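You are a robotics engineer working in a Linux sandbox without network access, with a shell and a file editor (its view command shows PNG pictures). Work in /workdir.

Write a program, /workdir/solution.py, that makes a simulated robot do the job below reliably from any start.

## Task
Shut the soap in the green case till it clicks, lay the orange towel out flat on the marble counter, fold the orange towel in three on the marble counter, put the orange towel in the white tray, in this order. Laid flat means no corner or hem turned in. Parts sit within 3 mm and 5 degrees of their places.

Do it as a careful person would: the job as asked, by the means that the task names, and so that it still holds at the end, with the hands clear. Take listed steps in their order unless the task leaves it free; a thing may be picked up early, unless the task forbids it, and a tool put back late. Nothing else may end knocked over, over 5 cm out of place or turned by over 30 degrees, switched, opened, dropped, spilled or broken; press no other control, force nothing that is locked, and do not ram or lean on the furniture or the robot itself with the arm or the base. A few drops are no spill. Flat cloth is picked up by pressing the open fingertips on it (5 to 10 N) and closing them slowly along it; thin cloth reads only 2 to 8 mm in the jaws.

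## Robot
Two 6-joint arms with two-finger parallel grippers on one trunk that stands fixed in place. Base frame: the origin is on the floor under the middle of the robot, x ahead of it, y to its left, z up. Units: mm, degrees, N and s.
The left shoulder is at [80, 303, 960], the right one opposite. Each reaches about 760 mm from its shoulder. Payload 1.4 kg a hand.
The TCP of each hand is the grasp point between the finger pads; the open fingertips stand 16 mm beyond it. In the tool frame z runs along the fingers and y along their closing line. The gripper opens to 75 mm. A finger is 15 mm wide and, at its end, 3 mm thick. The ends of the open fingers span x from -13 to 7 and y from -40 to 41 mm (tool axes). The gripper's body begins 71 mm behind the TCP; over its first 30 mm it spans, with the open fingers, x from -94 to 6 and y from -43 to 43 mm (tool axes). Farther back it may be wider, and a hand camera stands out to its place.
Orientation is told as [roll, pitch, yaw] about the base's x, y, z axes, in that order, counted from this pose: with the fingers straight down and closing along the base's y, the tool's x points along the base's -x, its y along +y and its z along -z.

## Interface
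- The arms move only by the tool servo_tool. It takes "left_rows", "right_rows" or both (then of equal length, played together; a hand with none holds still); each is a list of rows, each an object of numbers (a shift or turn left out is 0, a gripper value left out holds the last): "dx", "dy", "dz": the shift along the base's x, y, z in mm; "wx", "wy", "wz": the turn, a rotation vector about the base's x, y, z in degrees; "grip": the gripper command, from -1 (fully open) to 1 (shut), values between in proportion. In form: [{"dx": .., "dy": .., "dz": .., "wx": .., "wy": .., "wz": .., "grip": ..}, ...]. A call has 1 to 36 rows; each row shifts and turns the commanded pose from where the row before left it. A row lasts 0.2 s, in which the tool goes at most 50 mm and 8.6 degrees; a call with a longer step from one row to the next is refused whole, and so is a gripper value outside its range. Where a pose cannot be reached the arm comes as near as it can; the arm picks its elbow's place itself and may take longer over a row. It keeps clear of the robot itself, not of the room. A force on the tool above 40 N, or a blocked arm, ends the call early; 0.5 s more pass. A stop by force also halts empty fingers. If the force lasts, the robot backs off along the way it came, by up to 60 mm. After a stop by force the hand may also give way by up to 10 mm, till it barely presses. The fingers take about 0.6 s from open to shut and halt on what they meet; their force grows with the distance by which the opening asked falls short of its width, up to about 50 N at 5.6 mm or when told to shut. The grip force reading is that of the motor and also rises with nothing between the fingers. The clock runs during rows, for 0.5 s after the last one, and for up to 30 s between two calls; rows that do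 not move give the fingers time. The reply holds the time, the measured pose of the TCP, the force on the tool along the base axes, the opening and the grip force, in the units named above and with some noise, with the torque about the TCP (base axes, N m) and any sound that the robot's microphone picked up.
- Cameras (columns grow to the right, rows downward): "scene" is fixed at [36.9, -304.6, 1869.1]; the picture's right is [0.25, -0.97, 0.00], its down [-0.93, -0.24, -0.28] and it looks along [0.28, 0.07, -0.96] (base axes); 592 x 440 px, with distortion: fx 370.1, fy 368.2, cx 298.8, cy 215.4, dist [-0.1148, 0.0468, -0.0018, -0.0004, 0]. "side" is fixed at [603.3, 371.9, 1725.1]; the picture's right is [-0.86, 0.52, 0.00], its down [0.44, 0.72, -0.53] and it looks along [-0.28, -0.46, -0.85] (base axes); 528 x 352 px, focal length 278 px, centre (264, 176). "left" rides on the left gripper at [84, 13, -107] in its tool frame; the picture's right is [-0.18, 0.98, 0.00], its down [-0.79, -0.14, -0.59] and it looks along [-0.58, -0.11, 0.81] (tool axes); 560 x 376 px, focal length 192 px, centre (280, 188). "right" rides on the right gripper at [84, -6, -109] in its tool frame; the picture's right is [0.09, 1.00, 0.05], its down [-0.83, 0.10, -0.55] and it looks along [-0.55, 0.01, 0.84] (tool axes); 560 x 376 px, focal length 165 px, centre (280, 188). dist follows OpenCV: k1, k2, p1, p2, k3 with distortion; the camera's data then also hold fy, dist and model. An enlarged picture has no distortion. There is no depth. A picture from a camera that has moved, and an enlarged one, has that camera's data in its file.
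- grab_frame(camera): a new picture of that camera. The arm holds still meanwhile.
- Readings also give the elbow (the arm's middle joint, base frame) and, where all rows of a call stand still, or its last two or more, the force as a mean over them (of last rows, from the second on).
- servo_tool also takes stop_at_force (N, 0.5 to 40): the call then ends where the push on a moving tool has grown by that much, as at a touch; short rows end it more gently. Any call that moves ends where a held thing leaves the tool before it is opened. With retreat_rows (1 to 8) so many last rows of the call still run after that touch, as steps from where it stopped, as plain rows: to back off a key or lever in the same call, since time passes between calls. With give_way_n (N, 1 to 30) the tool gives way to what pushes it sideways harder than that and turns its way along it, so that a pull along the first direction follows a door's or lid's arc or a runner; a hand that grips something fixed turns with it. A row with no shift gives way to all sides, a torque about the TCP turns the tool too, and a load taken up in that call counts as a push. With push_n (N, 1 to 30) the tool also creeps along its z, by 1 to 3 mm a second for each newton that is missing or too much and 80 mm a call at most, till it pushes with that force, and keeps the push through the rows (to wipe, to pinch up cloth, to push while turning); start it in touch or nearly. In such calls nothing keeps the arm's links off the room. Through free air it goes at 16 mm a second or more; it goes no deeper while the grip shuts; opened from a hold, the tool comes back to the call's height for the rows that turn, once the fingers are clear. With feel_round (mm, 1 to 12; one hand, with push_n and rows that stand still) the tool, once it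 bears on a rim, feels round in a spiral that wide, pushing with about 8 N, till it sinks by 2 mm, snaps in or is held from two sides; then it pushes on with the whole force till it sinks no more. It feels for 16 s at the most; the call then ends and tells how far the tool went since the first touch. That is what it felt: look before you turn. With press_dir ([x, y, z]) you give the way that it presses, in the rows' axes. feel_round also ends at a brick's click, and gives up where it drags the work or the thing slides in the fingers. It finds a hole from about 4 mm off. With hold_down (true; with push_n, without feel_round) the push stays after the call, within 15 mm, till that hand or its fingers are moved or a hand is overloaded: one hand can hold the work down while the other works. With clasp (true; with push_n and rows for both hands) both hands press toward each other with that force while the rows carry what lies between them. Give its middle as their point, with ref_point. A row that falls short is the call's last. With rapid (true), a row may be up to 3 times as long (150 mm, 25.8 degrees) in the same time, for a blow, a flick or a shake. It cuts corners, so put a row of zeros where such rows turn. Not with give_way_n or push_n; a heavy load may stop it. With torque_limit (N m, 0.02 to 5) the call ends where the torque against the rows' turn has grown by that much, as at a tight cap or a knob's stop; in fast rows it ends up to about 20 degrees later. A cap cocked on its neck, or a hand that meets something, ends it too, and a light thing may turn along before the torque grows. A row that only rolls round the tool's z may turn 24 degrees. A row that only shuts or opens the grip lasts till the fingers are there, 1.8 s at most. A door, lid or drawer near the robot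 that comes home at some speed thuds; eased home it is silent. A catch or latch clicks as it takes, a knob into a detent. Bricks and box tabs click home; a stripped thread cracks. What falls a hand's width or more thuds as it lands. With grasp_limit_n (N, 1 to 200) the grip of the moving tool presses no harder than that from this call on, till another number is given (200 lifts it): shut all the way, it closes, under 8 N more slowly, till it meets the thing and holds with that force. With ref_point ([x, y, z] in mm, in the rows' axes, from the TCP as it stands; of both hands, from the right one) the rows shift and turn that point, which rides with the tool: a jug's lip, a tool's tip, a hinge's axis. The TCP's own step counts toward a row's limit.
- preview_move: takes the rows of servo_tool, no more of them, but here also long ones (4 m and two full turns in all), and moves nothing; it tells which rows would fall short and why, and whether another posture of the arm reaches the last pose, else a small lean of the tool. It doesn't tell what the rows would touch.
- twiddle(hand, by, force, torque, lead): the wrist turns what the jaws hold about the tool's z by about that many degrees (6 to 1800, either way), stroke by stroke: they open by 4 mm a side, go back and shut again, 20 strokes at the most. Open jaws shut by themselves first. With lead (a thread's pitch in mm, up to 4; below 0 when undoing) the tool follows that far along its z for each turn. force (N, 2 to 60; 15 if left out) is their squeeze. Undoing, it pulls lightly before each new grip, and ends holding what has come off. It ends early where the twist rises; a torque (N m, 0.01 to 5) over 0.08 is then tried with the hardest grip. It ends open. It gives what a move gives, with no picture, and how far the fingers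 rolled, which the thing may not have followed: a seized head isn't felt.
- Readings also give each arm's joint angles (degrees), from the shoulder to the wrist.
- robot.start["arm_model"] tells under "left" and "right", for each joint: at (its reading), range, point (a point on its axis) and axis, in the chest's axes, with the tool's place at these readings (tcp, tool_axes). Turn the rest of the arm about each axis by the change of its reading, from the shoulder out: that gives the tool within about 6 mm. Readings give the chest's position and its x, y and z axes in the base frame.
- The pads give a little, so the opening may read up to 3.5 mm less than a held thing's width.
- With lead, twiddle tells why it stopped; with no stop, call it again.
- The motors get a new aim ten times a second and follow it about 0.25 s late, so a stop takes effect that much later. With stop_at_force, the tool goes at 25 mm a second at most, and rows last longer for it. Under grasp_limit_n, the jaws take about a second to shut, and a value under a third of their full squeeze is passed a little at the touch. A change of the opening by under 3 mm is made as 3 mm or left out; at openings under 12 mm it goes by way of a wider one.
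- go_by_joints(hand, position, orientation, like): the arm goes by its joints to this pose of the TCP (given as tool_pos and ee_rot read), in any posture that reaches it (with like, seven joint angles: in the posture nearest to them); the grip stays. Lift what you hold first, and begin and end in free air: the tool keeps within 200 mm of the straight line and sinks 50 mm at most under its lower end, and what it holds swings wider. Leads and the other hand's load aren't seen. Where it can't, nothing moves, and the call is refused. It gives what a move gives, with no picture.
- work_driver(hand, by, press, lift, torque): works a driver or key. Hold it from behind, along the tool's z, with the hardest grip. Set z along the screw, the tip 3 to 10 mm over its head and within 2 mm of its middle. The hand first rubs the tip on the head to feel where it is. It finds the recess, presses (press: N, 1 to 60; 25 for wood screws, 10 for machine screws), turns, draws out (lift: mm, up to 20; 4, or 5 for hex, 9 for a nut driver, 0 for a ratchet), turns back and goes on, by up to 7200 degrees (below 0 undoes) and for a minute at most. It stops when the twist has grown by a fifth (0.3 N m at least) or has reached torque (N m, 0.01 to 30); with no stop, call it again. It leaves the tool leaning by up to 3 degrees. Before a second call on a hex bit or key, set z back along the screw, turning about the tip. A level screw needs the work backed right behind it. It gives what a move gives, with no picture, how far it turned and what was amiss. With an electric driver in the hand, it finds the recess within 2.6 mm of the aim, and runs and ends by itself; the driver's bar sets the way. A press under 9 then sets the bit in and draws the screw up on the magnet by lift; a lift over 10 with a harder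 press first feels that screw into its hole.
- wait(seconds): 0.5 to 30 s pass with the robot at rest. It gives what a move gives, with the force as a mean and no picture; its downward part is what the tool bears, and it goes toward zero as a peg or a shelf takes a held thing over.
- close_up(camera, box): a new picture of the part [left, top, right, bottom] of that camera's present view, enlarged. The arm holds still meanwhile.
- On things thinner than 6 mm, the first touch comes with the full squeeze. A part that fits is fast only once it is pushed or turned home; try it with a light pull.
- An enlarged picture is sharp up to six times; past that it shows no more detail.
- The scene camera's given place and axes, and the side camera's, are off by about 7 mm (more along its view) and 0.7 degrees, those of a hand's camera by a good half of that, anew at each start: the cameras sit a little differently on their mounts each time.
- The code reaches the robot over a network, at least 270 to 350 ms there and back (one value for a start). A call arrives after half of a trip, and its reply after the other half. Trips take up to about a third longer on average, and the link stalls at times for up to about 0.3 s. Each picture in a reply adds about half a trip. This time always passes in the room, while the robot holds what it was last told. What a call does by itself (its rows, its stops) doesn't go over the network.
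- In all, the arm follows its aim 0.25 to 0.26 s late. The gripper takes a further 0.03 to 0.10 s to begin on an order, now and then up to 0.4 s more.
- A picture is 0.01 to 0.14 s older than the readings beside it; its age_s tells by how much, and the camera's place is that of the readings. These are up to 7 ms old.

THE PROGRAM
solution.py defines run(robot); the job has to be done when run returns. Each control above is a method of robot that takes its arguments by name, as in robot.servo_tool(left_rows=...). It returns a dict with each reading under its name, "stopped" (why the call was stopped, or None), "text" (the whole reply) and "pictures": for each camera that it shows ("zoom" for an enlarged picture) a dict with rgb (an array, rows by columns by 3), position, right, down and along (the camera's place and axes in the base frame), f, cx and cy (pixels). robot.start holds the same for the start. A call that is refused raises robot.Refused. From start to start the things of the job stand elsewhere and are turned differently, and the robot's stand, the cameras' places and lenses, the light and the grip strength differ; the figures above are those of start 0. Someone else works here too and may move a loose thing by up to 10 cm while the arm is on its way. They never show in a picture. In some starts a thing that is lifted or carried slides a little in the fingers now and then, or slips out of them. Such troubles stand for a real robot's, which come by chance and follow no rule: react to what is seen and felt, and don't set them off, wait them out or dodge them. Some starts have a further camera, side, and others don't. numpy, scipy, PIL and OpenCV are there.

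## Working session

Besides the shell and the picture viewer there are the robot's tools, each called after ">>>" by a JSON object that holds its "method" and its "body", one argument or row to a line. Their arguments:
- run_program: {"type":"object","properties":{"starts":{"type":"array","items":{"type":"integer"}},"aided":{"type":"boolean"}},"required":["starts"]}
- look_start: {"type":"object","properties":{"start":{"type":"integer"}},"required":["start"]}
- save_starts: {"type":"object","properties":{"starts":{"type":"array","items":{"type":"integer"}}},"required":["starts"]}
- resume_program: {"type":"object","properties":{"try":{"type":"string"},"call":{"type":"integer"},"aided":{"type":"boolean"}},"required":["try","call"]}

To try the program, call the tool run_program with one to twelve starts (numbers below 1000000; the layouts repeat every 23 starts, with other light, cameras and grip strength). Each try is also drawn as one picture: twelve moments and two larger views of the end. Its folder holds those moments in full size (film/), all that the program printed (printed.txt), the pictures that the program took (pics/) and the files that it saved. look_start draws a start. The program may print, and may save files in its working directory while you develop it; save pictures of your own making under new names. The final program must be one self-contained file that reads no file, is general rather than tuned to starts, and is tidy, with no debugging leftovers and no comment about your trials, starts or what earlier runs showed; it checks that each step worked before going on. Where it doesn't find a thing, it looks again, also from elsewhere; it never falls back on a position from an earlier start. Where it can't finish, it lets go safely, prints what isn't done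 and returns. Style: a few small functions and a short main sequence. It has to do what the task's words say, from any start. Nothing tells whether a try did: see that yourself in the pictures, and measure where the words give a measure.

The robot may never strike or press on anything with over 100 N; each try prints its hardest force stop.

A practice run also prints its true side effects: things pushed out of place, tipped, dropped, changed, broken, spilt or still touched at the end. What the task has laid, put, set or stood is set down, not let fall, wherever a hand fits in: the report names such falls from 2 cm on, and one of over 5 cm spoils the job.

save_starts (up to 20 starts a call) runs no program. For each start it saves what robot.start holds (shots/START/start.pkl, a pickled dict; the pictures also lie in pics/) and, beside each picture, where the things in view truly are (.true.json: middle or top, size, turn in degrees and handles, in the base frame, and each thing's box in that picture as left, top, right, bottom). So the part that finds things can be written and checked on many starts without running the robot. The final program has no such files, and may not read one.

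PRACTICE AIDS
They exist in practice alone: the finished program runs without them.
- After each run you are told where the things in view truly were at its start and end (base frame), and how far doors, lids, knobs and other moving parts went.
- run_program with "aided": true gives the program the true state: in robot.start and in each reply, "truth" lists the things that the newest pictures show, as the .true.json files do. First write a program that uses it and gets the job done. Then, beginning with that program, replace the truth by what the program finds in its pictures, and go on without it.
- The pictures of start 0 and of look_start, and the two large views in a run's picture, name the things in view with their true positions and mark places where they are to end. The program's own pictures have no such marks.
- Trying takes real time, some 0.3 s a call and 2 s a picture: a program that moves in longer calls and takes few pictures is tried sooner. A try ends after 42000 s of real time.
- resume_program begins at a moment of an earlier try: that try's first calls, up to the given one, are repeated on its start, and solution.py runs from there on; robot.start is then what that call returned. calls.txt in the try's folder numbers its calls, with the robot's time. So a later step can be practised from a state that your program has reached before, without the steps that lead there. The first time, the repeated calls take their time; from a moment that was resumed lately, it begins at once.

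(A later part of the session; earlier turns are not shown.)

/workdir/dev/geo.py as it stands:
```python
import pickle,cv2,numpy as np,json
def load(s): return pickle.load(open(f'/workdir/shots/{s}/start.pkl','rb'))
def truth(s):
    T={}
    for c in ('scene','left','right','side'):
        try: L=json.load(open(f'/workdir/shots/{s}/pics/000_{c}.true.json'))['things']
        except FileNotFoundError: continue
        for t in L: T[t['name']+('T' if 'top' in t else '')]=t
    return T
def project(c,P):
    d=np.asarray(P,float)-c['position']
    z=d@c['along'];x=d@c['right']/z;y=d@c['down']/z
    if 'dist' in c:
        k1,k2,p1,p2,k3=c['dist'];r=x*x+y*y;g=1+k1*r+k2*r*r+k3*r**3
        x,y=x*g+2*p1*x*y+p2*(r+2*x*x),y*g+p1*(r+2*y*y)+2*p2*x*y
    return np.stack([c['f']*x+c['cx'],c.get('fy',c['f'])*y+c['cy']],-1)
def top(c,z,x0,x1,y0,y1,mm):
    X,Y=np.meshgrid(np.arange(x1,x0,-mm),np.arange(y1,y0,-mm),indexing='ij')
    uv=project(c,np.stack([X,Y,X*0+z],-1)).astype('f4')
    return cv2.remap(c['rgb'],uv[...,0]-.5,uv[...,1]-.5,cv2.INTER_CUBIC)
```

View /workdir/v/sheet0.png

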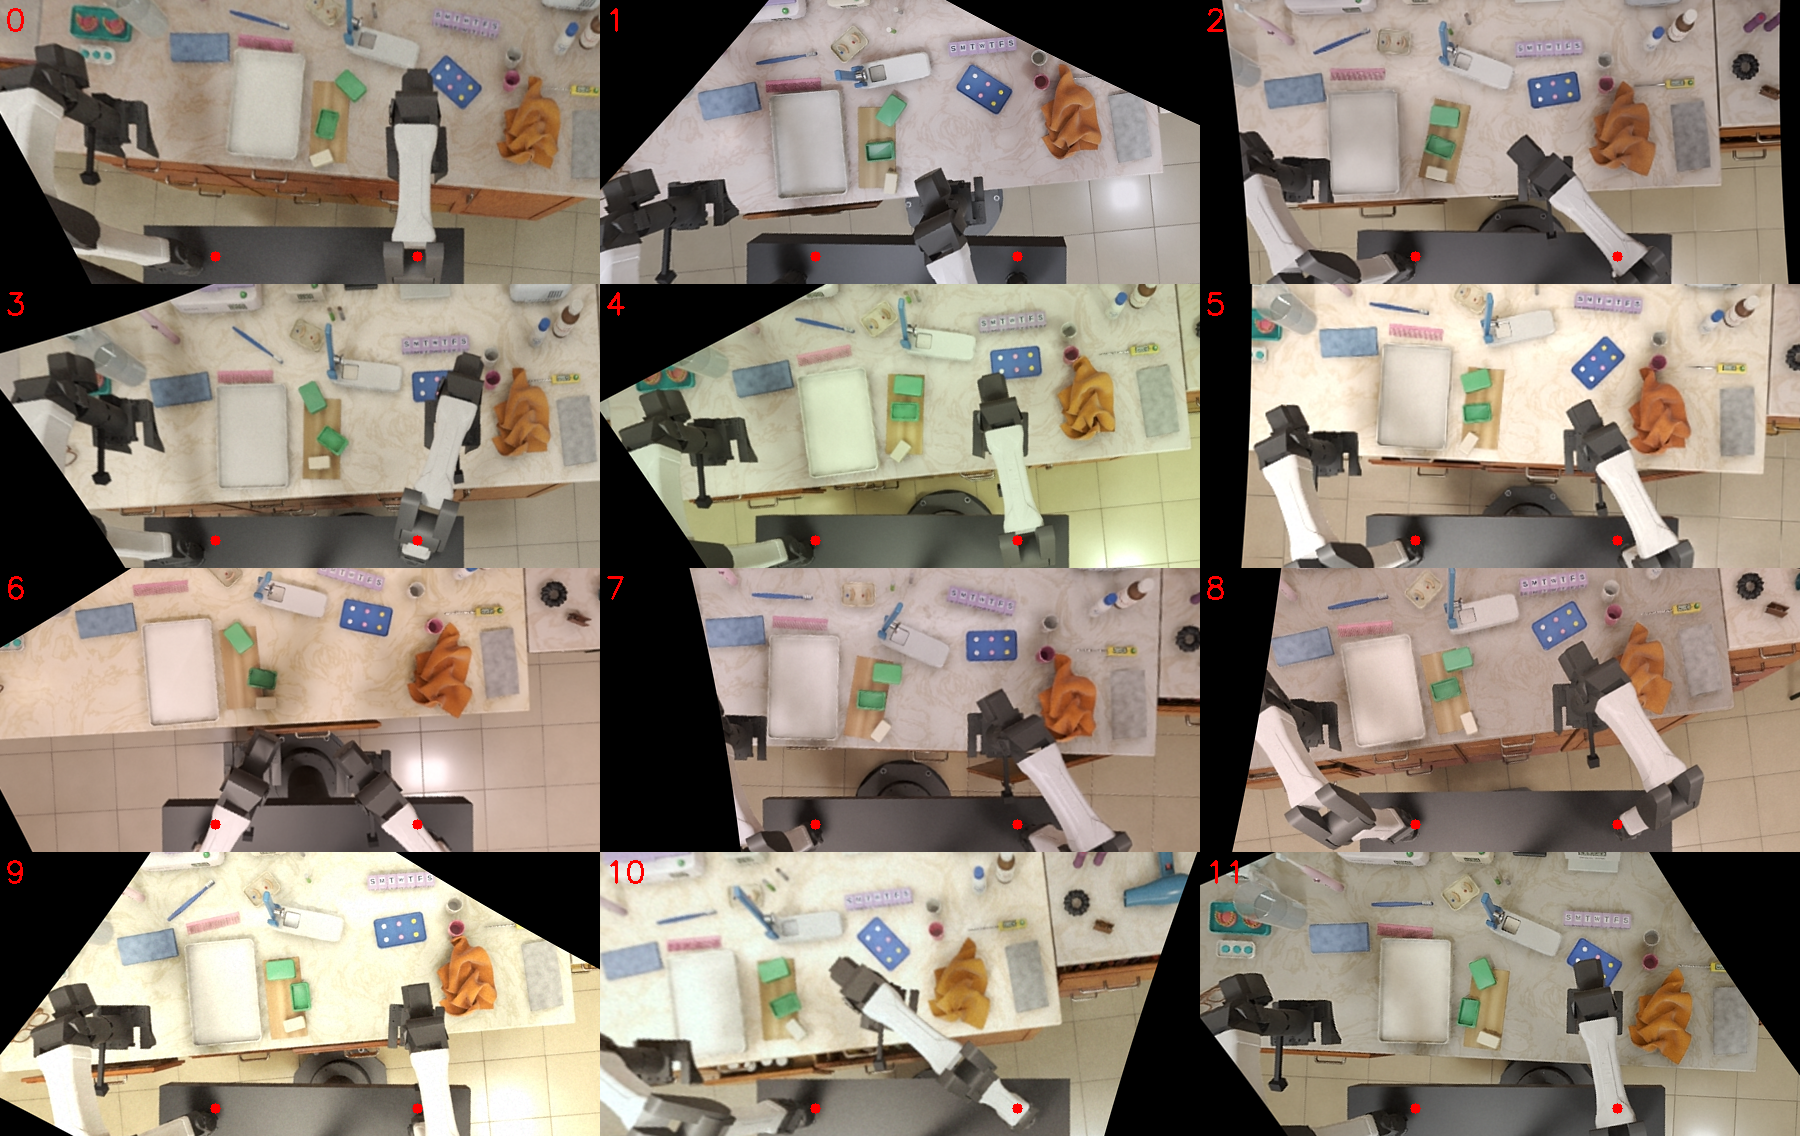

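View /workdir/v/sheet1.png

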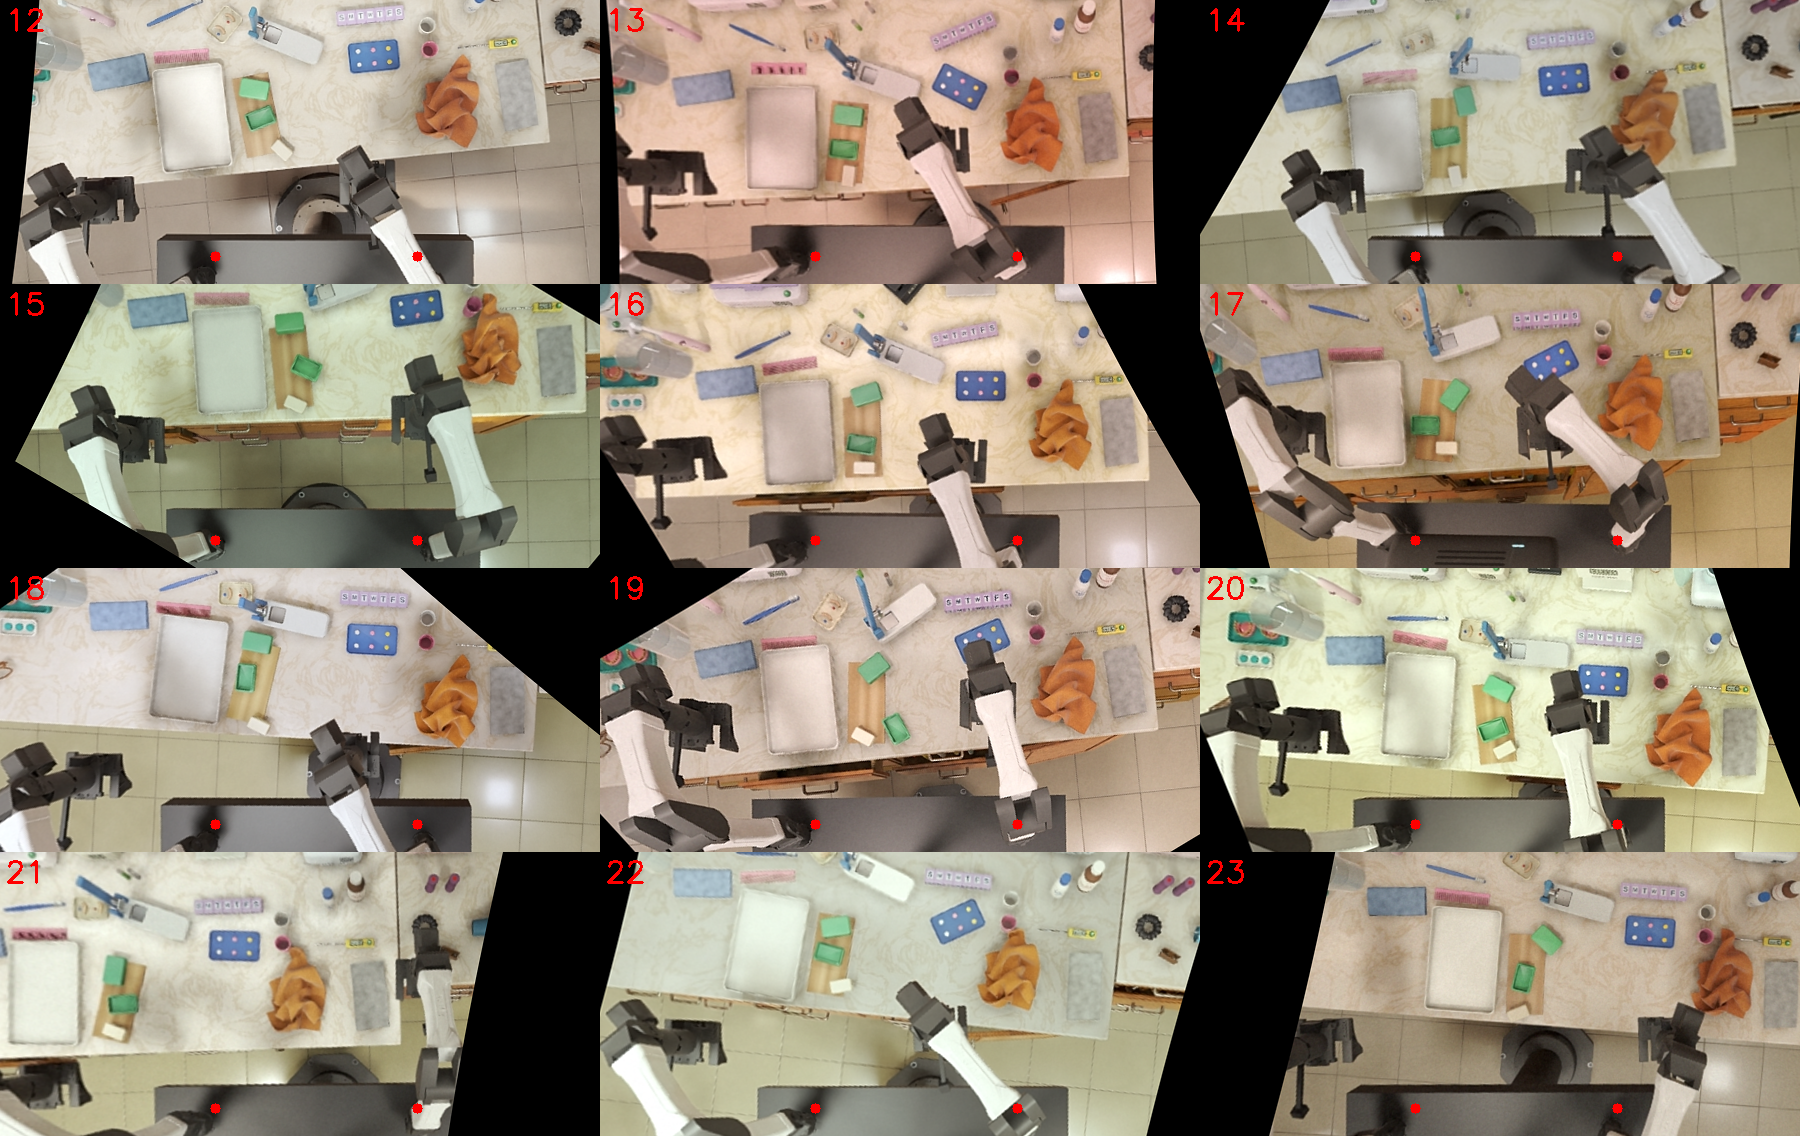

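```bash
cd /workdir && cat > solution.py <<'E'
import numpy as np, time, os, json
def project(c,P):
    d=np.asarray(P,float)-c['position']
    z=d@c['along'];x=d@c['right']/z;y=d@c['down']/z
    if 'dist' in c:
        k1,k2,p1,p2,k3=c['dist'];r=x*x+y*y;g=1+k1*r+k2*r*r+k3*r**3
        x,y=x*g+2*p1*x*y+p2*(r+2*x*x),y*g+p1*(r+2*y*y)+2*p2*x*y
    return np.stack([c['f']*x+c['cx'],c.get('fy',c['f'])*y+c['cy']],-1)
def run(robot):
    s=robot.start
    print(os.getcwd())
    print(s['truth'])
    tr=s['truth']
    if isinstance(tr,dict): tr=tr.get('things',tr)
    T={t['name']:t for t in tr}
    for cam in('scene','side'):
        for n,h in(('green soap case',50),('orange towel',65)):
            u,v=project(s['pictures'][cam],T[n]['centre'])
            t=time.time()
            r=robot.close_up(camera=cam,box=[u-h,v-h*.8,u+h,v+h*.8])
            print(time.time()-t,[u-h,v-h*.8,u+h,v+h*.8],{k:(v.shape if k=='rgb' else v) for k,v in r['pictures']['zoom'].items()},list(r.keys()))
    t=time.time()
    r=robot.servo_tool(right_rows=[{'dx':10,'dy':20,'dz':-10}]*10)
    print(time.time()-t,r['text'],list(r['pictures']),list(r.keys()))
    t=time.time()
    r=robot.preview_move(right_rows=[{'dx':100}]*4)
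    print(time.time()-t,r)
    t=time.time()
    r=robot.wait(seconds=5)
    print(time.time()-t,r['text'])
    t=time.time()
    r=robot.grab_frame(camera='right')
    print(time.time()-t,r['text'],list(r.keys()))
    r=robot.close_up(camera='right',box=[140,94,420,282])
    print({k:(v.shape if k=='rgb' else v) for k,v in r['pictures']['zoom'].items()})
E
```

```text
(no output)
```

>>> {"method": "run_program", "body": {
  "starts": [1],
  "aided": true
}}

```text
start 1: the program ran to its end; ended at 12 s after 9 calls; force stops 0; side effects: none; picture: runs/003_start1/film.png
truly, at the start (base frame, mm): green soap case middle [397.0, 104.0, 773.0], turned 7.0 degrees; small soap cake middle [306.0, 69.0, 775.0], turned 83.0 degrees; soap case lid middle [517.0, 72.0, 772.0], turned -123.0 degrees; orange towel middle [493.0, -447.0, 776.0], its own corners [[440.0, -370.0, 761.0], [573.0, -432.0, 761.0], [657.0, -418.0, 764.0], [407.0, -536.0, 764.0]], 33% lying open; marble counter top [404.0, 146.0, 758.0], turned -84.0 degrees; white tray top [416.0, 310.0, 762.0], turned 5.0 degrees; white tray middle [416.0, 310.0, 770.0], turned 5.0 degrees; tablet middle [540.0, -227.0, 764.0], turned -32.0 degrees; tablet middle [564.0, -189.0, 764.0], turned -32.0 degrees; blue face flannel middle [534.0, 552.0, 763.0], its own corners [[514.0, 460.0, 761.0], [515.0, 462.0, 766.0], [483.0, 626.0, 766.0], [480.0, 626.0, 761.0]], 56% lying open; tablet counting tray middle [581.0, -199.0, 763.0], turned -122.0 degrees; tablet middle [574.0, -248.0, 764.0], turned -32.0 degrees; tablet middle [588.0, -151.0, 764.0], turned -32.0 degrees; tablet middle [598.0, -210.0, 764.0], turned -32.0 degrees; soap board middle [406.0, 117.0, 761.0], turned 1.0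 degrees; comb middle [588.0, 367.0, 760.0], turned -86.0 degrees
truly, at the end (base frame, mm): green soap case middle [397.0, 104.0, 773.0], turned 7.0 degrees; small soap cake middle [306.0, 69.0, 775.0], turned 83.0 degrees; soap case lid middle [517.0, 72.0, 772.0], turned -123.0 degrees; orange towel middle [493.0, -447.0, 776.0], its own corners [[440.0, -370.0, 761.0], [573.0, -432.0, 761.0], [657.0, -418.0, 764.0], [407.0, -536.0, 764.0]], 33% lying open; marble counter top [404.0, 146.0, 758.0], turned -84.0 degrees; white tray top [416.0, 310.0, 762.0], turned 5.0 degrees; soap board middle [406.0, 117.0, 761.0], turned 1.0 degrees; crusher lever middle [619.0, 136.0, 902.0], turned to 80.0 degrees (shut 0.0, open 80.0); tablet crusher middle [635.0, 64.0, 791.0], turned 12.0 degrees; white tray middle [416.0, 310.0, 770.0], turned 5.0 degrees; tablet middle [588.0, -151.0, 764.0], turned -32.0 degrees; tablet middle [564.0, -189.0, 764.0], turned -32.0 degrees; tablet counting tray middle [581.0, -199.0, 763.0], turned -122.0 degrees; tablet middle [540.0, -227.0, 764.0], turned -32.0 degrees; tablet middle [622.0, -172.0, 764.0], turned -32.0 degrees; top hearing drawer middle [458.0, -64.0, 576.0], slid to 0.0 (shut 0.0, open 380.0)
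truly, parts that move: crusher lever turns from 0 (shut) to 80 (open) degrees: 80 at the start, 80 to 80 on the way, 80 at the end; top hearing drawer slides from 0 (shut) to 380 (open) mm: 0 at the start, 0 to 0 on the way, 0 at the end
': 'crusher lever', 'centre': [619.0, 136.0, 902.0], 'handles': [[622.0, 124.0, 997.0]], 'moves': 'turns', 'axis': [-0.98, -0.21, 0.0], 'pivot': [615.0, 154.0, 813.0], 'now': 80.0, 'shut_open': [0.0, 80.0]}, {'name': 'tablet crusher', 'centre': [635.0, 64.0, 791.0], 'size': [75.0, 210.0, 66.0], 'yaw': 12.0, 'tilt': 0, 'foot_top_z': [758.0, 824.0]}, {'name': 'white tray', 'centre': [416.0, 310.0, 770.0], 'size': [305.0, 205.0, 25.0], 'yaw': 5.0, 'tilt': 0, 'foot_top_z': [758.0, 783.0]}, {'name': 'tablet', 'centre': [588.0, -151.0, 764.0], 'size': [13.0, 13.0, 5.0], 'yaw': -32.0, 'tilt': 0, 'foot_top_z': [762.0, 767.0]}, {'name': 'tablet', 'centre': [564.0, -189.0, 764.0], 'size': [13.0, 13.0, 5.0], 'yaw': -32.0, 'tilt': 0, 'foot_top_z': [762.0, 767.0]}, {'name': 'tablet counting tray', 'centre': [581.0, -199.0, 763.0], 'size': [150.0, 90.0, 10.0], 'yaw': -122.0, 'tilt': 0, 'foot_top_z': [758.0, 768.0]}, {'name': 'tablet', 'centre': [540.0, -227.0, 764.0], 'size': [13.0, 13.0, 5.0], 'yaw': -32.0, 'tilt': 0, 'foot_top_z': [762.0, 767.0]}, {'name': 'tablet', 'centre': [622.0, -172.0, 764.0], 'size': [13.0, 13.0, 5.0], 'yaw': -32.0, 'tilt': 0, 'foot_top_z': [762.0, 767.0]}, {'name': 'top hearing drawer', 'centre': [458.0, -64.0, 576.0], 'handles': [[262.0, -85.0, 612.0]], 'moves': 'slides', 'axis': [-0.99, -0.11, 0.0], 'now': 0.0, 'shut_open': [0.0, 380.0]}], 'pictures': {}}
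3.4341366291046143 time_s: 11.2
left_tool_pos: [285.0, 421.7, 982.9]
left_ee_rot: [0.7, 1.3, 0.2]
left_contact_force: [-0.3, -1.0, 0.4]
left_mean force: [-0.08, -0.1, -0.03]
left_torque: [0.02, -0.01, 0.02]
left_gripper_width: 75.0
left_grasp_force: 0.0
left_joint angles: [-23.7, 5.8, 0.0, 98.0, 77.0, 91.1, -23.6]
left_elbow: [102.7, 319.1, 1223.0]
right_tool_pos: [417.5, 59.9, 886.6]
right_ee_rot: [5.6, -5.6, -0.8]
right_contact_force: [-5.9, -6.6, -2.7]
right_mean force: [-6.28, -6.43, -3.0]
right_torque: [0.5, -0.59, 0.06]
right_gripper_width: 75.0
right_grasp_force: 0.1
right_joint angles: [41.7, 65.8, 0.0, 24.0, 82.3, 89.6, 42.3]
right_elbow: [254.9, -125.9, 1068.0]
chest position: [-0.2, 0.0, 960.2]
chest axes: [[1.0, 0.0, 0.0], [0.0, 1.0, 0.0], [0.0, 0.0, 1.0]]
0.7906303405761719 taken ['stopped', 'text', 'taken', 'truth', 'pictures']
{'position': array([322. ,  48.4, 981.7]), 'right': array([-0.093 ,  0.9803,  0.174 ]), 'down': array([ 0.7225, -0.0539,  0.6893]), 'along': array([ 0.6851,  0.1899, -0.7034]), 'f': 324.3, 'cx': 280.0, 'cy': 188.0, 'age_s': 0.071, 'rgb': (376, 560, 3)}
```

```bash
cd /workdir/runs/003_start1 && ls . pics film && cat calls.txt | cut -c1-200 && cut -c1-900 printed.txt | sed -n '1p;3,28p'; python3 -c "
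import cv2,glob,numpy as np
f=sorted(glob.glob('pics/*zoom*.png'));print(f)
ims=[cv2.imread(x) for x in f];print([i.shape for i in ims])
ims=[cv2.resize(i,(750,600),interpolation=cv2.INTER_CUBIC) for i in ims]
cv2.imwrite('/workdir/v/a.png',np.vstack([np.hstack(ims[:2]),np.hstack(ims[2:4])]))"
```

```text
.:
calls.txt
film
film.png
pics
printed.txt
solution.py

film:
00_0s.png
01_0s.png
02_5s.png
03_5s.png
04_5s.png
05_5s.png
06_11s.png
07_11s.png
08_11s.png
09_11s.png
10_12s.png
11_12s.png

pics:
000_left.json
000_left.png
000_right.json
000_right.png
000_scene.json
000_scene.png
000_side.json
000_side.png
001_zoom.json
001_zoom.png
002_zoom.json
002_zoom.png
003_zoom.json
003_zoom.png
004_zoom.json
004_zoom.png
010_right.json
010_right.png
011_zoom.json
011_zoom.png
1 0.3 s close_up
2 0.8 s close_up
3 1.3 s close_up
4 1.9 s close_up
5 5.0 s servo_tool
6 5.3 s preview_move
7 11.2 s wait
8 11.6 s grab_frame
9 12.1 s close_up
/workdir/runs/003_start1
0.653937816619873 [np.float64(342.99721051448165), np.float64(200.66583184495508), np.float64(442.99721051448165), np.float64(280.66583184495505)] {'position': array([ 634.4, -279.1, 1884.7]), 'right': array([0.4534, 0.8913, 0.    ]), 'down': array([ 0.8222, -0.4183, -0.386 ]), 'along': array([-0.3441,  0.175 , -0.9225]), 'f': 2419.8, 'cx': -188.7, 'cy': 68.4, 'age_s': 0.09, 'rgb': (444, 592, 3)} ['stopped', 'text', '5.48 times; it has an f, cx and cy of its own', 'truth', 'pictures']
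0.7338635921478271 [np.float64(151.62386650386284), np.float64(319.7129383178967), np.float64(281.6238665038628), np.float64(423.7129383178967)] {'position': array([ 634.4, -279.1, 1884.7]), 'right': array([0.4534, 0.8913, 0.    ]), 'down': array([ 0.8222, -0.4183, -0.386 ]), 'along': array([-0.3441,  0.175 , -0.9225]), 'f': 1754.5, 'cx': 661.6, 'cy': -427.0, 'age_s': 0.097, 'rgb': (444, 592, 3)} ['stopped', 'text', '3.97 times; it has an f, cx and cy of its own', 'truth', 'pictures']
0.5561997890472412 [np.float64(181.79456020798736), np.float64(175.18270362861387), np.float64(281.7945602079874), np.float64(255.18270362861387)] {'position': array([ 499.9,  787.9, 1986.4]), 'right': array([-0.9501,  0.3118,  0.    ]), 'down': array([ 0.255 ,  0.7771, -0.5754]), 'along': array([-0.1795, -0.5468, -0.8178]), 'f': 1699.1, 'cx': 405.7, 'cy': 3.5, 'age_s': 0.071, 'rgb': (352, 528, 3)} ['stopped', 'text', '4.40 times; it has an f, cx and cy of its own', 'truth', 'pictures']
0.7051265239715576 [np.float64(111.28036880481898), np.float64(62.597222535265615), np.float64(241.28036880481898), np.float64(166.59722253526562)] {'position': array([ 499.9,  787.9, 1986.4]), 'right': array([-0.9501,  0.3118,  0.    ]), 'down': array([ 0.255 ,  0.7771, -0.5754]), 'along': array([-0.1795, -0.5468, -0.8178]), 'f': 1307.0, 'cx': 560.8, 'cy': 383.8, 'age_s': 0.088, 'rgb': (352, 528, 3)} ['stopped', 'text', '3.38 times; it has an f, cx and cy of its own', 'truth', 'pictures']
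1.9649240970611572 time_s: 5.0
left_tool_pos: [285.0, 421.7, 982.9]
left_ee_rot: [0.7, 1.2, 0.2]
left_contact_force: [-0.4, -0.9, 0.7]
left_torque: [-0.03, 0.0, 0.04]
left_gripper_width: 75.0
left_grasp_force: 0.1
left_joint angles: [-23.7, 5.8, 0.0, 98.0, 77.0, 91.1, -23.6]
left_elbow: [102.7, 319.1, 1223.0]
right_tool_pos: [417.4, 59.8, 886.4]
right_ee_rot: [5.6, -5.5, -0.8]
right_contact_force: [-10.0, -9.8, -4.5]
right_torque: [0.55, -0.65, 0.06]
right_gripper_width: 75.0
right_grasp_force: 0.0
right_joint angles: [41.7, 65.8, 0.0, 24.0, 82.3, 89.6, 42.3]
right_elbow: [254.9, -125.9, 1068.0]
right joints allow a turn about the tool's z of: [70.0, 0.0]
chest position: [-0.2, 0.0, 960.2]
chest axes: [[1.0, 0.0, 0.0], [0.0, 1.0, 0.0], [0.0, 0.0, 1.0]] [] ['stopped', 'text', 'time_s', 'left_tool_pos', 'left_ee_rot', 'left_contact_force', 'left_torque', 'left_gripper_width', 'left_grasp_force', 'left_joint angles', 'left_elbow', 'right_tool_pos', 'right_ee_rot', 'right_contact_force', 'right_torque', 'right_gripper_width', 'right_grasp_force', 'right_joint angles', 'right_elbow', "right joints allow a turn about the tool's z of", 'chest position', 'chest axes', 'truth', 'pictures']
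0.294832706451416 {'stopped': None, 'text': 'right hand would fall short: row 1, 2, 3, 4 (row 1: joint 4 at its end (1 is at the shoulder); short by 101.0 mm and 0.0 degrees; no clear posture reaches the last pose from here)', 'right hand would fall short': 'row 1, 2, 3, 4 (row 1: joint 4 at its end (1 is at the shoulder); short by 101.0 mm and 0.0 degrees; no clear posture reaches the last pose from here)', 'truth': [{'name': 'green soap case', 'centre': [397.0, 104.0, 773.0], 'size': [56.0, 84.0, 18.0], 'yaw': 7.0, 'tilt': 0, 'foot_top_z': [764.0, 782.0]}, {'name': 'small soap cake', 'centre': [306.0, 69.0, 775.0], 'size': [36.0, 62.0, 22.0], 'yaw': 83.0, 'tilt': 0, 'foot_top_z': [764.0, 786.0]}, {'name': 'soap case lid', 'centre': [517.0, 72.0, 772.0], 'size': [56.0, 84.0, 20.0], 'yaw': -123.0, 'tilt': 6, 'foot_top_z': [758.0, 787.0]}, {'name': 'orange towel', 'centre': [493.0, -447.0
3.4341366291046143 time_s: 11.2
['pics/001_zoom.png', 'pics/002_zoom.png', 'pics/003_zoom.png', 'pics/004_zoom.png', 'pics/011_zoom.png']
[(444, 592, 3), (444, 592, 3), (352, 528, 3), (352, 528, 3), (376, 560, 3)]
```

View /workdir/v/a.png

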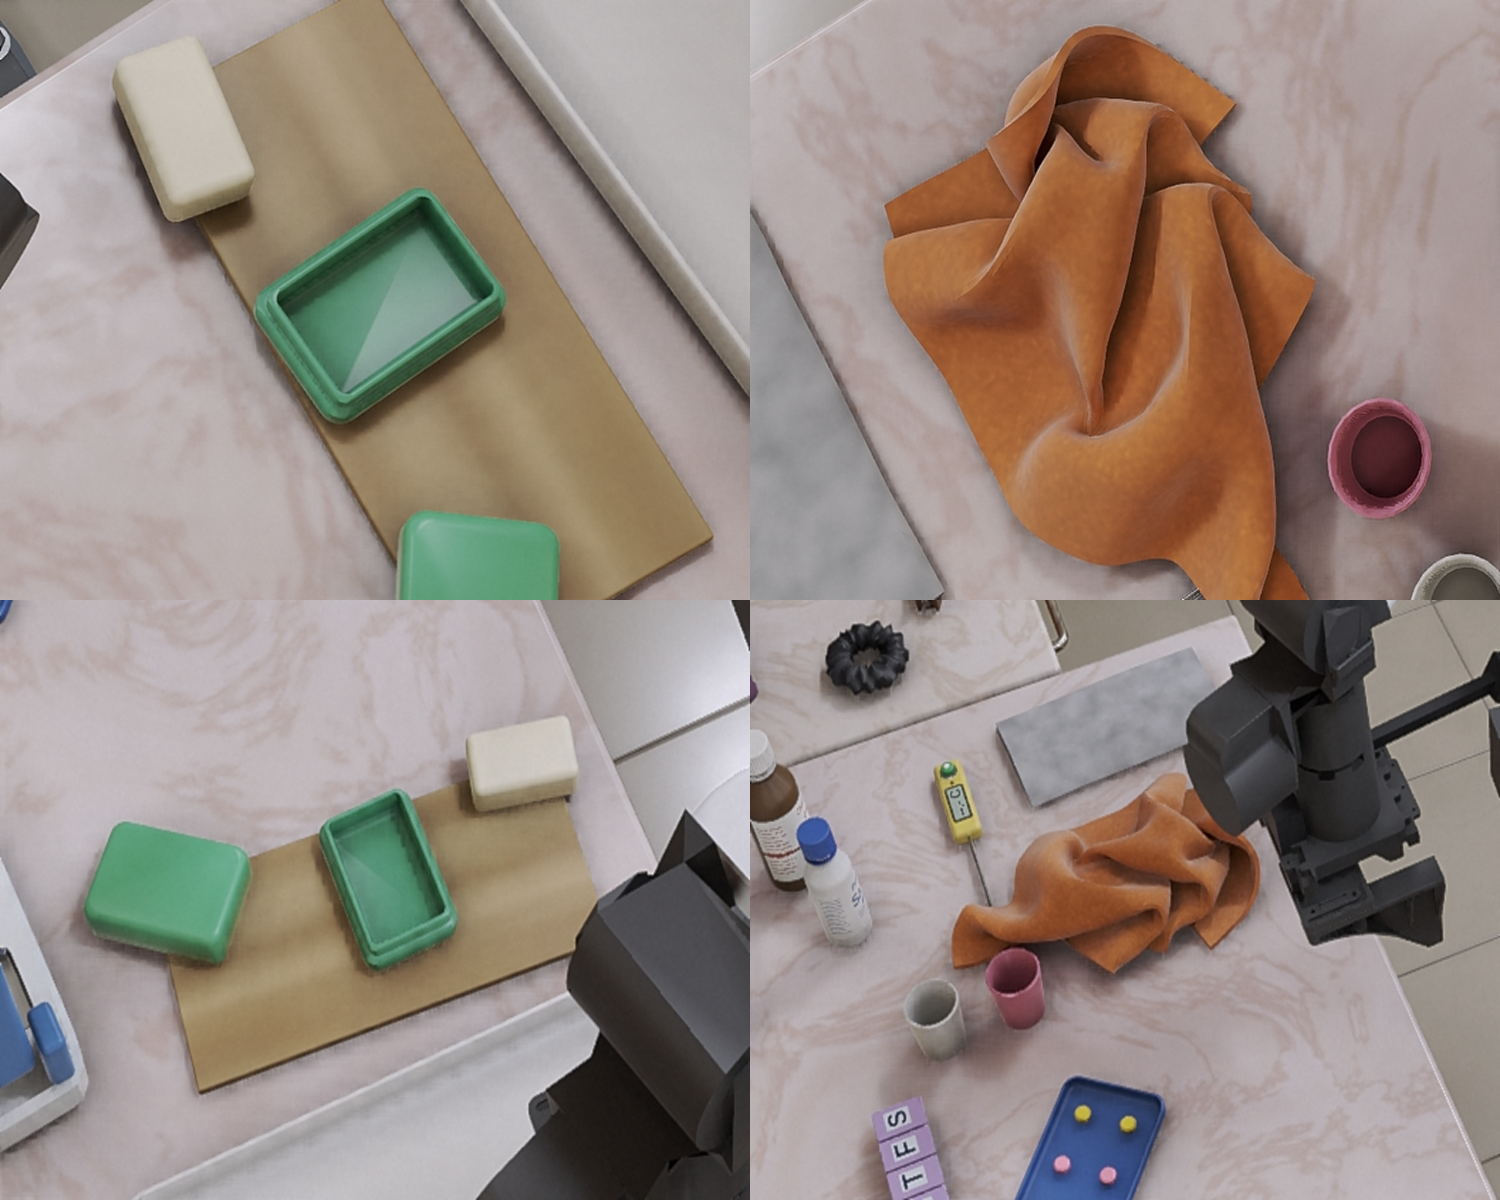

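```bash
cd /workdir/dev && cat > t1.py <<'E'
from geo import *
np.set_printoptions(suppress=True,linewidth=200)
for s in range(23):
    T=truth(s);t=T['orange towel'];c=np.array(t['centre'])
    a=np.radians(T['marble counterT']['yaw']+90);R=np.array([[np.cos(a),np.sin(a),0],[-np.sin(a),np.cos(a),0],[0,0,1]])
    o=np.array(T['marble counterT']['top'])
    print(s,(R@(c-o)).round(),[list(map(int,R@(np.array(p)-[c[0],c[1],o[2]]))) for p in t['own_corners']],t['top_z']-o[2])
for s in range(23,40):
    T=truth(s);print(s,T['marble counterT']['top'],T['marble counterT']['yaw'],truth(s-23)['marble counterT']['top'],T['soap case lid']['centre'])
E
python3 t1.py
```

```text
0 [  10. -596.   19.] [[-41, 88, 3], [78, 0, 3], [160, 9, 8], [-106, -74, 5]] 55.0
1 [  27. -599.   18.] [[-44, 82, 3], [81, 6, 3], [166, 11, 6], [-94, -79, 6]] 54.0
2 [   6. -569.   18.] [[-36, 93, 2], [79, 0, 2], [160, -16, 7], [-125, -78, 2]] 56.0
3 [  27. -608.   18.] [[-45, 85, 3], [80, 3, 3], [161, 11, 6], [-92, -79, 5]] 58.0
4 [  -7. -563.   19.] [[-47, 83, 3], [81, 12, 3], [134, 6, 41], [-83, -80, 3]] 64.0
5 [ -18. -538.   19.] [[-64, 75, 3], [77, 20, 3], [149, 55, 8], [-78, -91, 6]] 54.0
6 [ -37. -592.   19.] [[-24, 94, 3], [78, -12, 2], [153, -46, 5], [-136, -52, 5]] 56.0
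7 [ -21. -590.   20.] [[-56, 79, 3], [77, 15, 3], [158, 31, 8], [-82, -85, 4]] 59.0
8 [ -34. -579.   19.] [[-36, 90, 3], [79, -2, 2], [156, -26, 7], [-125, -65, 4]] 55.0
9 [  -6. -546.   19.] [[-53, 80, 3], [78, 13, 3], [121, 30, 36], [-87, -80, 6]] 60.0
10 [ -28. -572.   19.] [[-20, 96, 3], [75, -15, 2], [151, -47, 7], [-128, -56, 5]] 57.0
11 [ -10. -571.   18.] [[-26, 93, 2], [78, -9, 2], [154, -41, 7], [-133, -62, 5]] 55.0
12 [ -22. -572.   19.] [[-13, 95, 3], [78, -21, 3], [146, -62, 8], [-132, -46, 4]] 56.0
13 [ -12. -576.   18.] [[-27, 92, 3], [78, -9, 3], [160, -21, 8], [-126, -56, 4]] 54.0
14 [   2. -595.   18.] [[-7, 97, 3], [73, -24, 2], [140, -67, 16], [-145, -26, 4]] 55.0
15 [  26. -578.   19.] [[-42, 87, 3], [79, 3, 3], [164, 6, 8], [-105, -75, 5]] 57.0
16 [  -2. -598.   18.] [[-27, 91, 2], [78, -10, 2], [146, -31, 28], [-125, -55, 3]] 53.0
17 [   2. -604.   18.] [[-19, 97, 2], [79, -16, 2], [147, -52, 15], [-137, -53, 3]] 57.0
18 [ -37. -599.   20.] [[-25, 92, 3], [79, -10, 3], [154, -42, 7], [-124, -47, 5]] 55.0
19 [ -13. -595.   19.] [[-19, 99, 3], [78, -14, 2], [153, -47, 7], [-138, -50, 4]] 57.0
20 [ -16. -596.   17.] [[-23, 97, 3], [78, -11, 3], [156, -40, 3], [-142, -53, 5]] 53.0
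21 [  -6. -556.   20.] [[-41, 87, 3], [79, 1, 3], [139, 9, 32], [-100, -71, 4]] 60.0
22 [   1. -549.   20.] [[-39, 89, 3], [79, 0, 3], [120, -1, 42], [-100, -73, 4]] 56.0
23 [494.0, -35.0, 770.0] -94.0 [494.0, -35.0, 762.0] [587.0, -108.0, 784.0]
24 [393.0, 246.0, 758.0] -84.0 [404.0, 146.0, 758.0] [507.0, 172.0, 773.0]
25 [516.0, 269.0, 772.0] -87.0 [416.0, 264.0, 765.0] [597.0, 219.0, 788.0]
26 [581.0, 205.0, 768.0] -87.0 [392.0, -6.0, 756.0] [709.0, 212.0, 784.0]
27 [530.0, 71.0, 764.0] -84.0 [431.0, 62.0, 761.0] [643.0, 37.0, 780.0]
28 [483.0, 144.0, 771.0] -92.0 [483.0, 144.0, 766.0] [558.0, 140.0, 787.0]
29 [535.0, 73.0, 768.0] -87.0 [528.0, 223.0, 763.0] [640.0, 76.0, 784.0]
30 [505.0, -99.0, 773.0] -92.0 [462.0, 152.0, 764.0] [565.0, -164.0, 789.0]
31 [429.0, 163.0, 767.0] -83.0 [472.0, 219.0, 768.0] [512.0, 111.0, 783.0]
32 [424.0, 113.0, 772.0] -85.0 [424.0, 113.0, 766.0] [496.0, 115.0, 788.0]
33 [388.0, 452.0, 755.0] -83.0 [388.0, 452.0, 761.0] [486.0, 427.0, 771.0]
34 [395.0, 137.0, 772.0] -93.0 [395.0, 137.0, 757.0] [484.0, 92.0, 788.0]
35 [443.0, 229.0, 769.0] -84.0 [498.0, 184.0, 756.0] [529.0, 227.0, 785.0]
36 [468.0, 190.0, 770.0] -86.0 [415.0, 237.0, 758.0] [538.0, 152.0, 786.0]
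37 [445.0, 214.0, 767.0] -85.0 [445.0, 215.0, 769.0] [561.0, 160.0, 781.0]
38 [534.0, 44.0, 763.0] -88.0 [582.0, 95.0, 765.0] [656.0, 46.0, 778.0]
39 [385.0, 164.0, 767.0] -87.0 [385.0, 164.0, 772.0] [513.0, 139.0, 782.0]
```

View /workdir/runs/003_start1/film.png

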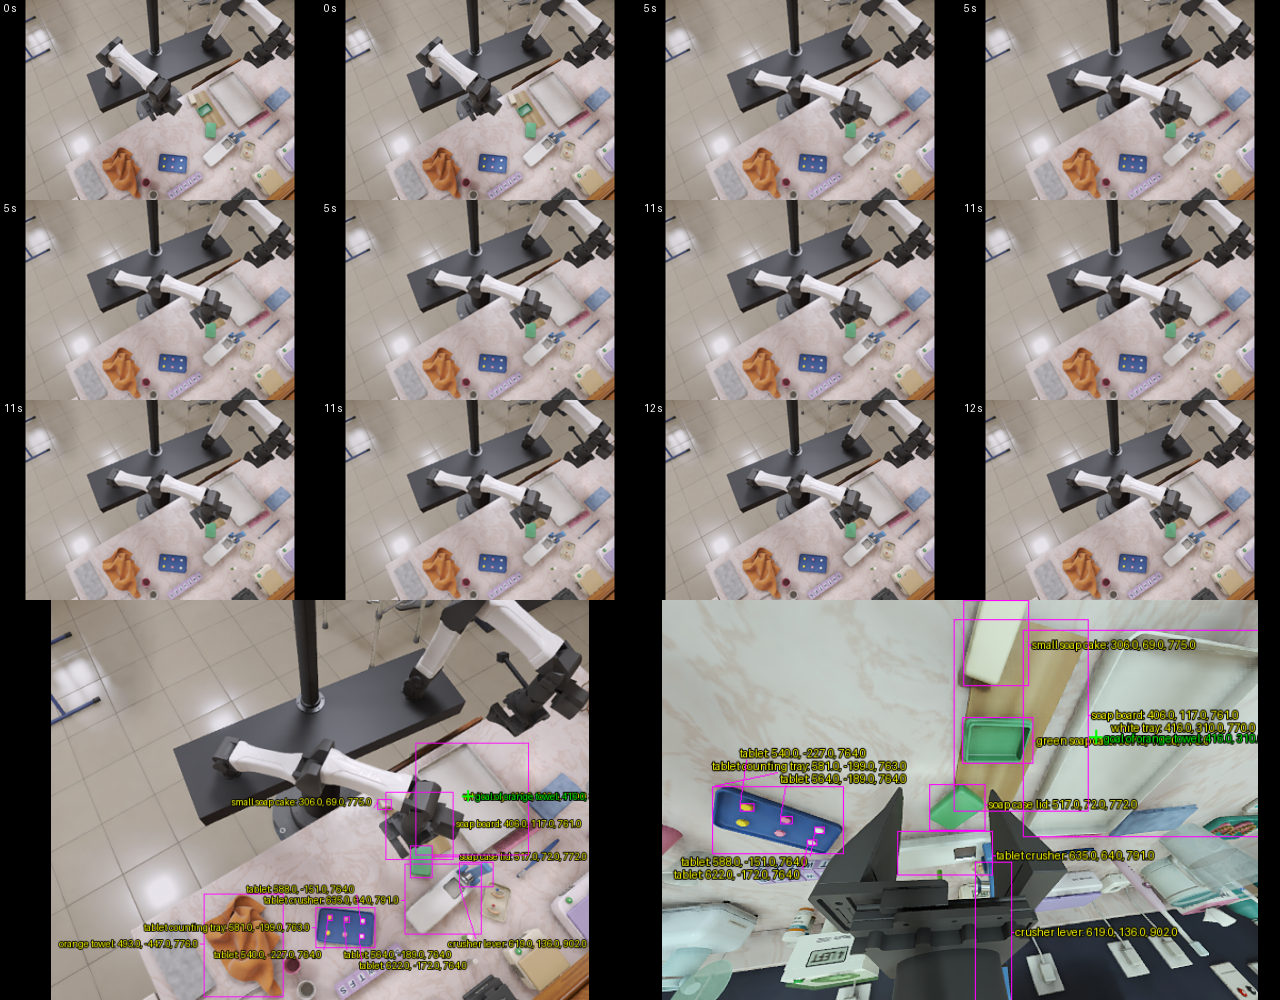

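```bash
cd /workdir/dev && cat > t2.py <<'E'
from geo import *
from scipy.spatial.transform import Rotation as Rot
np.set_printoptions(suppress=True,linewidth=200,precision=2)
def fk(m,q):
    R=np.eye(3);t=np.zeros(3);pts=[];ax=[]
    for a,p,q0,qq in zip(m['axis'],m['point'],m['at'],q):
        a=np.array(a);p=np.array(p)
        pts.append(R@p+t);ax.append(R@a)
        r=Rot.from_rotvec(a*np.radians(qq-q0)).as_matrix()
        t=t+R@(p-r@p);R=R@r
    return R@m['tcp']+t,R@np.array(m['tool_axes']).T,np.array(pts),np.array(ax)
for s in (0,5,21):
  for h in('left','right'):
    m=load(s)['arm_model'][h]
    p,R,pts,ax=fk(m,[0,0,0,90,90,90,0])
    print(h,p,R.ravel(),m['range'][3:]);print(pts.ravel());
    if s==0: print(ax.ravel())
d=load(21);print(d['text'])
E
python3 t2.py
```

```text
left [280.98 300.04  83.72] [-1.  0.  0.  0.  1. -0. -0. -0. -1.] [[2.0, 175.0], [-88.0, 88.0], [2.0, 178.0], [-118.0, 118.0]]
[ 60.   300.   -40.9   79.97 300.01   0.    79.97 300.01   0.    80.01 299.94 263.98 324.96 299.96 323.96 364.51 300.   249.94 325.03 300.04 214.64]
[ 0.  0. -1.  0.  1.  0.  0.  0.  0.  0.  1.  0.  0.  1.  0.  1. -0. -0. -0.  0.  1.]
right [ 281.03 -300.02   83.69] [-1.  0.  0.  0.  1.  0. -0.  0. -1.] [[2.0, 175.0], [-88.0, 88.0], [2.0, 178.0], [-118.0, 118.0]]
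[  60.   -300.    -40.9    80.01 -299.94    0.     80.01 -299.94    0.     80.04 -300.01  263.98  325.03 -299.97  323.94  364.51 -300.03  250.03  325.03 -300.03  214.73]
[ 0.  0.  1.  0.  1.  0.  0.  0.  0.  0.  1.  0.  0.  1. -0. -1.  0.  0.  0.  0. -1.]
left [281.06 300.03  83.66] [-1.  0. -0.  0.  1.  0.  0.  0. -1.] [[2.0, 175.0], [-88.0, 88.0], [2.0, 178.0], [-118.0, 118.0]]
[ 60.   300.   -40.9   79.95 299.97   0.    79.95 299.97   0.    79.99 299.96 264.05 325.06 299.96 323.97 364.54 300.   249.96 325.   300.02 214.66]
right [ 281.01 -300.07   83.67] [-1.  0. -0.  0.  1.  0.  0.  0. -1.] [[2.0, 175.0], [-88.0, 88.0], [2.0, 178.0], [-118.0, 118.0]]
[  60.   -300.    -40.9    80.04 -299.99   -0.     80.04 -299.99   -0.     79.97 -299.97  263.97  324.96 -299.95  323.99  364.52 -299.97  250.04  325.03 -300.    214.68]
left [281.06 299.94  83.69] [-1. -0.  0. -0.  1. -0. -0.  0. -1.] [[2.0, 175.0], [-88.0, 88.0], [2.0, 178.0], [-118.0, 118.0]]
[ 60.   300.   -40.9   79.96 299.97   0.    79.96 299.97   0.    79.99 299.97 264.01 325.05 299.96 324.03 364.52 299.98 250.03 325.05 300.   214.73]
right [ 281.05 -300.02   83.69] [-1. -0. -0.  0.  1. -0.  0. -0. -1.] [[2.0, 175.0], [-88.0, 88.0], [2.0, 178.0], [-118.0, 118.0]]
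[  60.   -300.    -40.9    80.   -299.93    0.     80.   -299.93    0.     80.03 -299.98  263.99  325.05 -299.95  323.95  364.49 -300.01  250.03  325.04 -299.98  214.73]
time_s: 0.0
left_tool_pos: [155.7, 538.0, 1024.1]
left_ee_rot: [0.4, 0.9, 0.2]
left_contact_force: [1.3, 0.1, 0.3]
left_torque: [-0.01, 0.02, 0.03]
left_gripper_width: 75.0
left_grasp_force: 0.1
left_joint angles: [-59.0, 1.6, 0.0, 93.0, 85.5, 91.0, -58.8]
left_elbow: [74.0, 324.1, 1224.2]
right_tool_pos: [399.1, -296.2, 884.6]
right_ee_rot: [0.7, -0.7, 0.8]
right_contact_force: [-0.5, 0.2, -0.8]
right_torque: [0.01, -0.02, 0.01]
right_gripper_width: 75.0
right_grasp_force: 0.1
right_joint angles: [0.4, 26.5, 0.0, 93.5, 59.2, 89.3, -0.4]
right_elbow: [197.9, -299.1, 1195.9]
chest position: [-0.2, 0.2, 960.0]
chest axes: [[1.0, 0.0, 0.0], [0.0, 1.0, 0.0], [0.0, 0.0, 1.0]]
```

```bash
cd /workdir/dev && cat > lib.py <<'E'
import numpy as np, cv2, pickle, time
from scipy.spatial.transform import Rotation as Rot
from geo import project
np.set_printoptions(suppress=True,linewidth=200,precision=1)
DOWN=np.diag([-1.,1,-1])
def rot(v): return Rot.from_rotvec(v,degrees=True).as_matrix()
def rotvec(R): return Rot.from_matrix(R).as_rotvec(degrees=True)
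def ik(hand,p,R):
    w=p-R@[44,0,166.3]-[60,300 if hand=='left' else -300,960]
    az=np.degrees(np.arctan2(w[1],w[0]))
    L=rot([0,0,-az])@R
    side=np.degrees(np.arcsin(L[1,2]));pitch=np.arctan2(L[0,2],-L[2,2])
    r=np.hypot(w[0],w[1])-20-74*np.sin(pitch);h=w[2]+74*np.cos(pitch)
    d=np.hypot(r,h)
    bend=np.degrees(np.arccos(np.clip((d*d-264**2-252.2**2)/(2*264*252.2),-1,1)))
    j2=np.degrees(np.arctan2(r,h)-np.arccos(np.clip((d*d+264**2-252.2**2)/(2*264*d),-1,1)))
    j4=bend+13.76;j5=180-np.degrees(pitch)-j2-j4
    M=(rot([0,-np.degrees(pitch),0])@rot([side,0,0])).T@L@DOWN
    return np.array([az,j2,j4,j5,side,np.degrees(np.arctan2(M[1,0],M[0,0])),d])
def pose(r,h): return np.array(r[h+'_tool_pos']),Rot.from_euler('xyz',r[h+'_ee_rot'],degrees=True).as_matrix()@DOWN
def things(r):
    T={}
    for t in r['truth']: T[t['name']+('T' if 'top' in t else '')]=t
    return T
class Arm:
    def __init__(s,robot,h):
        s.robot,s.h,s.r=robot,h,robot.start
        s.p,s.R=pose(s.r,h)
    def rows(s,p,R=None,speed=200,grip=None,n=None):
        R=s.R if R is None else R
        d=np.asarray(p,float)-s.p;w=rotvec(R@s.R.T)
        n=n or int(max(1,np.ceil(np.linalg.norm(d)/(speed*.2)),np.ceil(np.linalg.norm(w)/8)))
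        row=dict(zip(('dx','dy','dz','wx','wy','wz'),map(float,np.r_[d,w]/n)))
        if grip is not None: row['grip']=grip
        s.p,s.R=np.array(p,float),R
        return [dict(row) for _ in range(n)]
    def send(s,rows,**k):
        for i in range(0,len(rows),36):
            s.r=s.robot.servo_tool(**{s.h+'_rows':rows[i:i+36]},**k)
            if s.r['stopped']: print('STOP',s.r['stopped']);break
        return s.r
    def move(s,p,R=None,speed=200,grip=None,**k): return s.send(s.rows(p,R,speed,grip),**k)
    def log(s,tag=''):
        p,R=pose(s.r,s.h)
        print(tag,'t',s.r['time_s'],'cmd',s.p,'err',p-s.p,rotvec(R@s.R.T),'F',s.r.get(s.h+'_mean force',s.r[s.h+'_contact_force']),'w',s.r[s.h+'_gripper_width'],s.r[s.h+'_grasp_force'],
          {k:v for k,v in s.r.items() if not k.startswith(('left','right','chest')) and k not in('text','truth','pictures','time_s','arm_model') and v})
def zoom(robot,P,mm,cam='scene'):
    c=robot.start['pictures'][cam];u,v=project(c,P);h=mm*c['f']/np.linalg.norm(c['position']-P)
    H,W=c['rgb'].shape[:2]
    return robot.close_up(camera=cam,box=[float(max(0,u-h)),float(max(0,v-h)),float(min(W,u+h)),float(min(H,v+h))])
def ori(yaw,tilt=0,az=None):
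    az=yaw if az is None else az
    return rot(np.array([np.sin(np.radians(az)),-np.cos(np.radians(az)),0])*tilt)@rot([0,0,yaw])@DOWN
E
cd .. && cat > solution.py <<'E'
import sys; sys.path.insert(0,'/workdir/dev')
from lib import *
def run(robot):
    T=things(robot.start);a=Arm(robot,'left');c=np.array(T['green soap case']['centre'])
    data=[]
    def look():
        a.log();print('   ',a.r['left_joint angles'],ik('left',a.p,a.R))
        data.append((pose(a.r,'left'),a.r['left_joint angles'],robot.grab_frame(camera='left')['pictures']['left'],robot.close_up(camera='left',box=[140,40,420,228])['pictures']['zoom']))
    a.move(c+[0,0,150],ori(7));look()
    a.move(c+[0,0,70],ori(7));look()
    a.send([{}]*5);a.log('wait')
    for d in([2,0,0],[2,0,0],[2,0,0],[-2,0,0],[-2,0,0],[-2,0,0],[-2,0,0],[-2,0,0],[0,2,0],[0,2,0],[0,2,0],[0,2,0],[0,-2,0],[0,-2,0],[0,-2,0],[0,-2,0],[0,0,3],[0,0,3],[0,0,3],[0,0,-3],[0,0,-3],[0,0,-3]):
        a.move(a.p+d);a.log(str(d))
    a.move(c+[0,0,45],ori(7));look()
    a.move(c+[0,0,60],ori(-83));look()
    a.move(c+[0,0,60],ori(-83,30));look()
    a.move(c+[0,0,60],ori(-30,30));look()
    a.move(c+[0,0,60],ori(50,0));look()
    l=np.array(T['soap case lid']['centre'])
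    a.move(l+[0,0,60],ori(-33,20));look()
    l=np.array(T['small soap cake']['centre'])
    a.move(l+[0,0,60],ori(-7));look()
    z=T['marble counterT']['top'][2]
    a.move([c[0]-20,c[1]-120,z+70],ori(-30),grip=1);a.send([{}]*3);look()
    a.move([c[0]-20,c[1]-120,z+36]);a.log()
    for i in range(12):
        a.send(a.rows(a.p+[0,0,-3])+[{},{}]);a.log('down')
    look()
    a.move(a.p+[0,0,50]);a.log('up')
    a.move(a.p+[0,0,-60],speed=25,stop_at_force=6);a.log('touch')
    a.send([{}]*3);a.log('still')
    a.move(a.p+[0,0,60]);a.log('up')
    pickle.dump((T,data),open('data.pkl','wb'))
E
```

```text
(no output)
```

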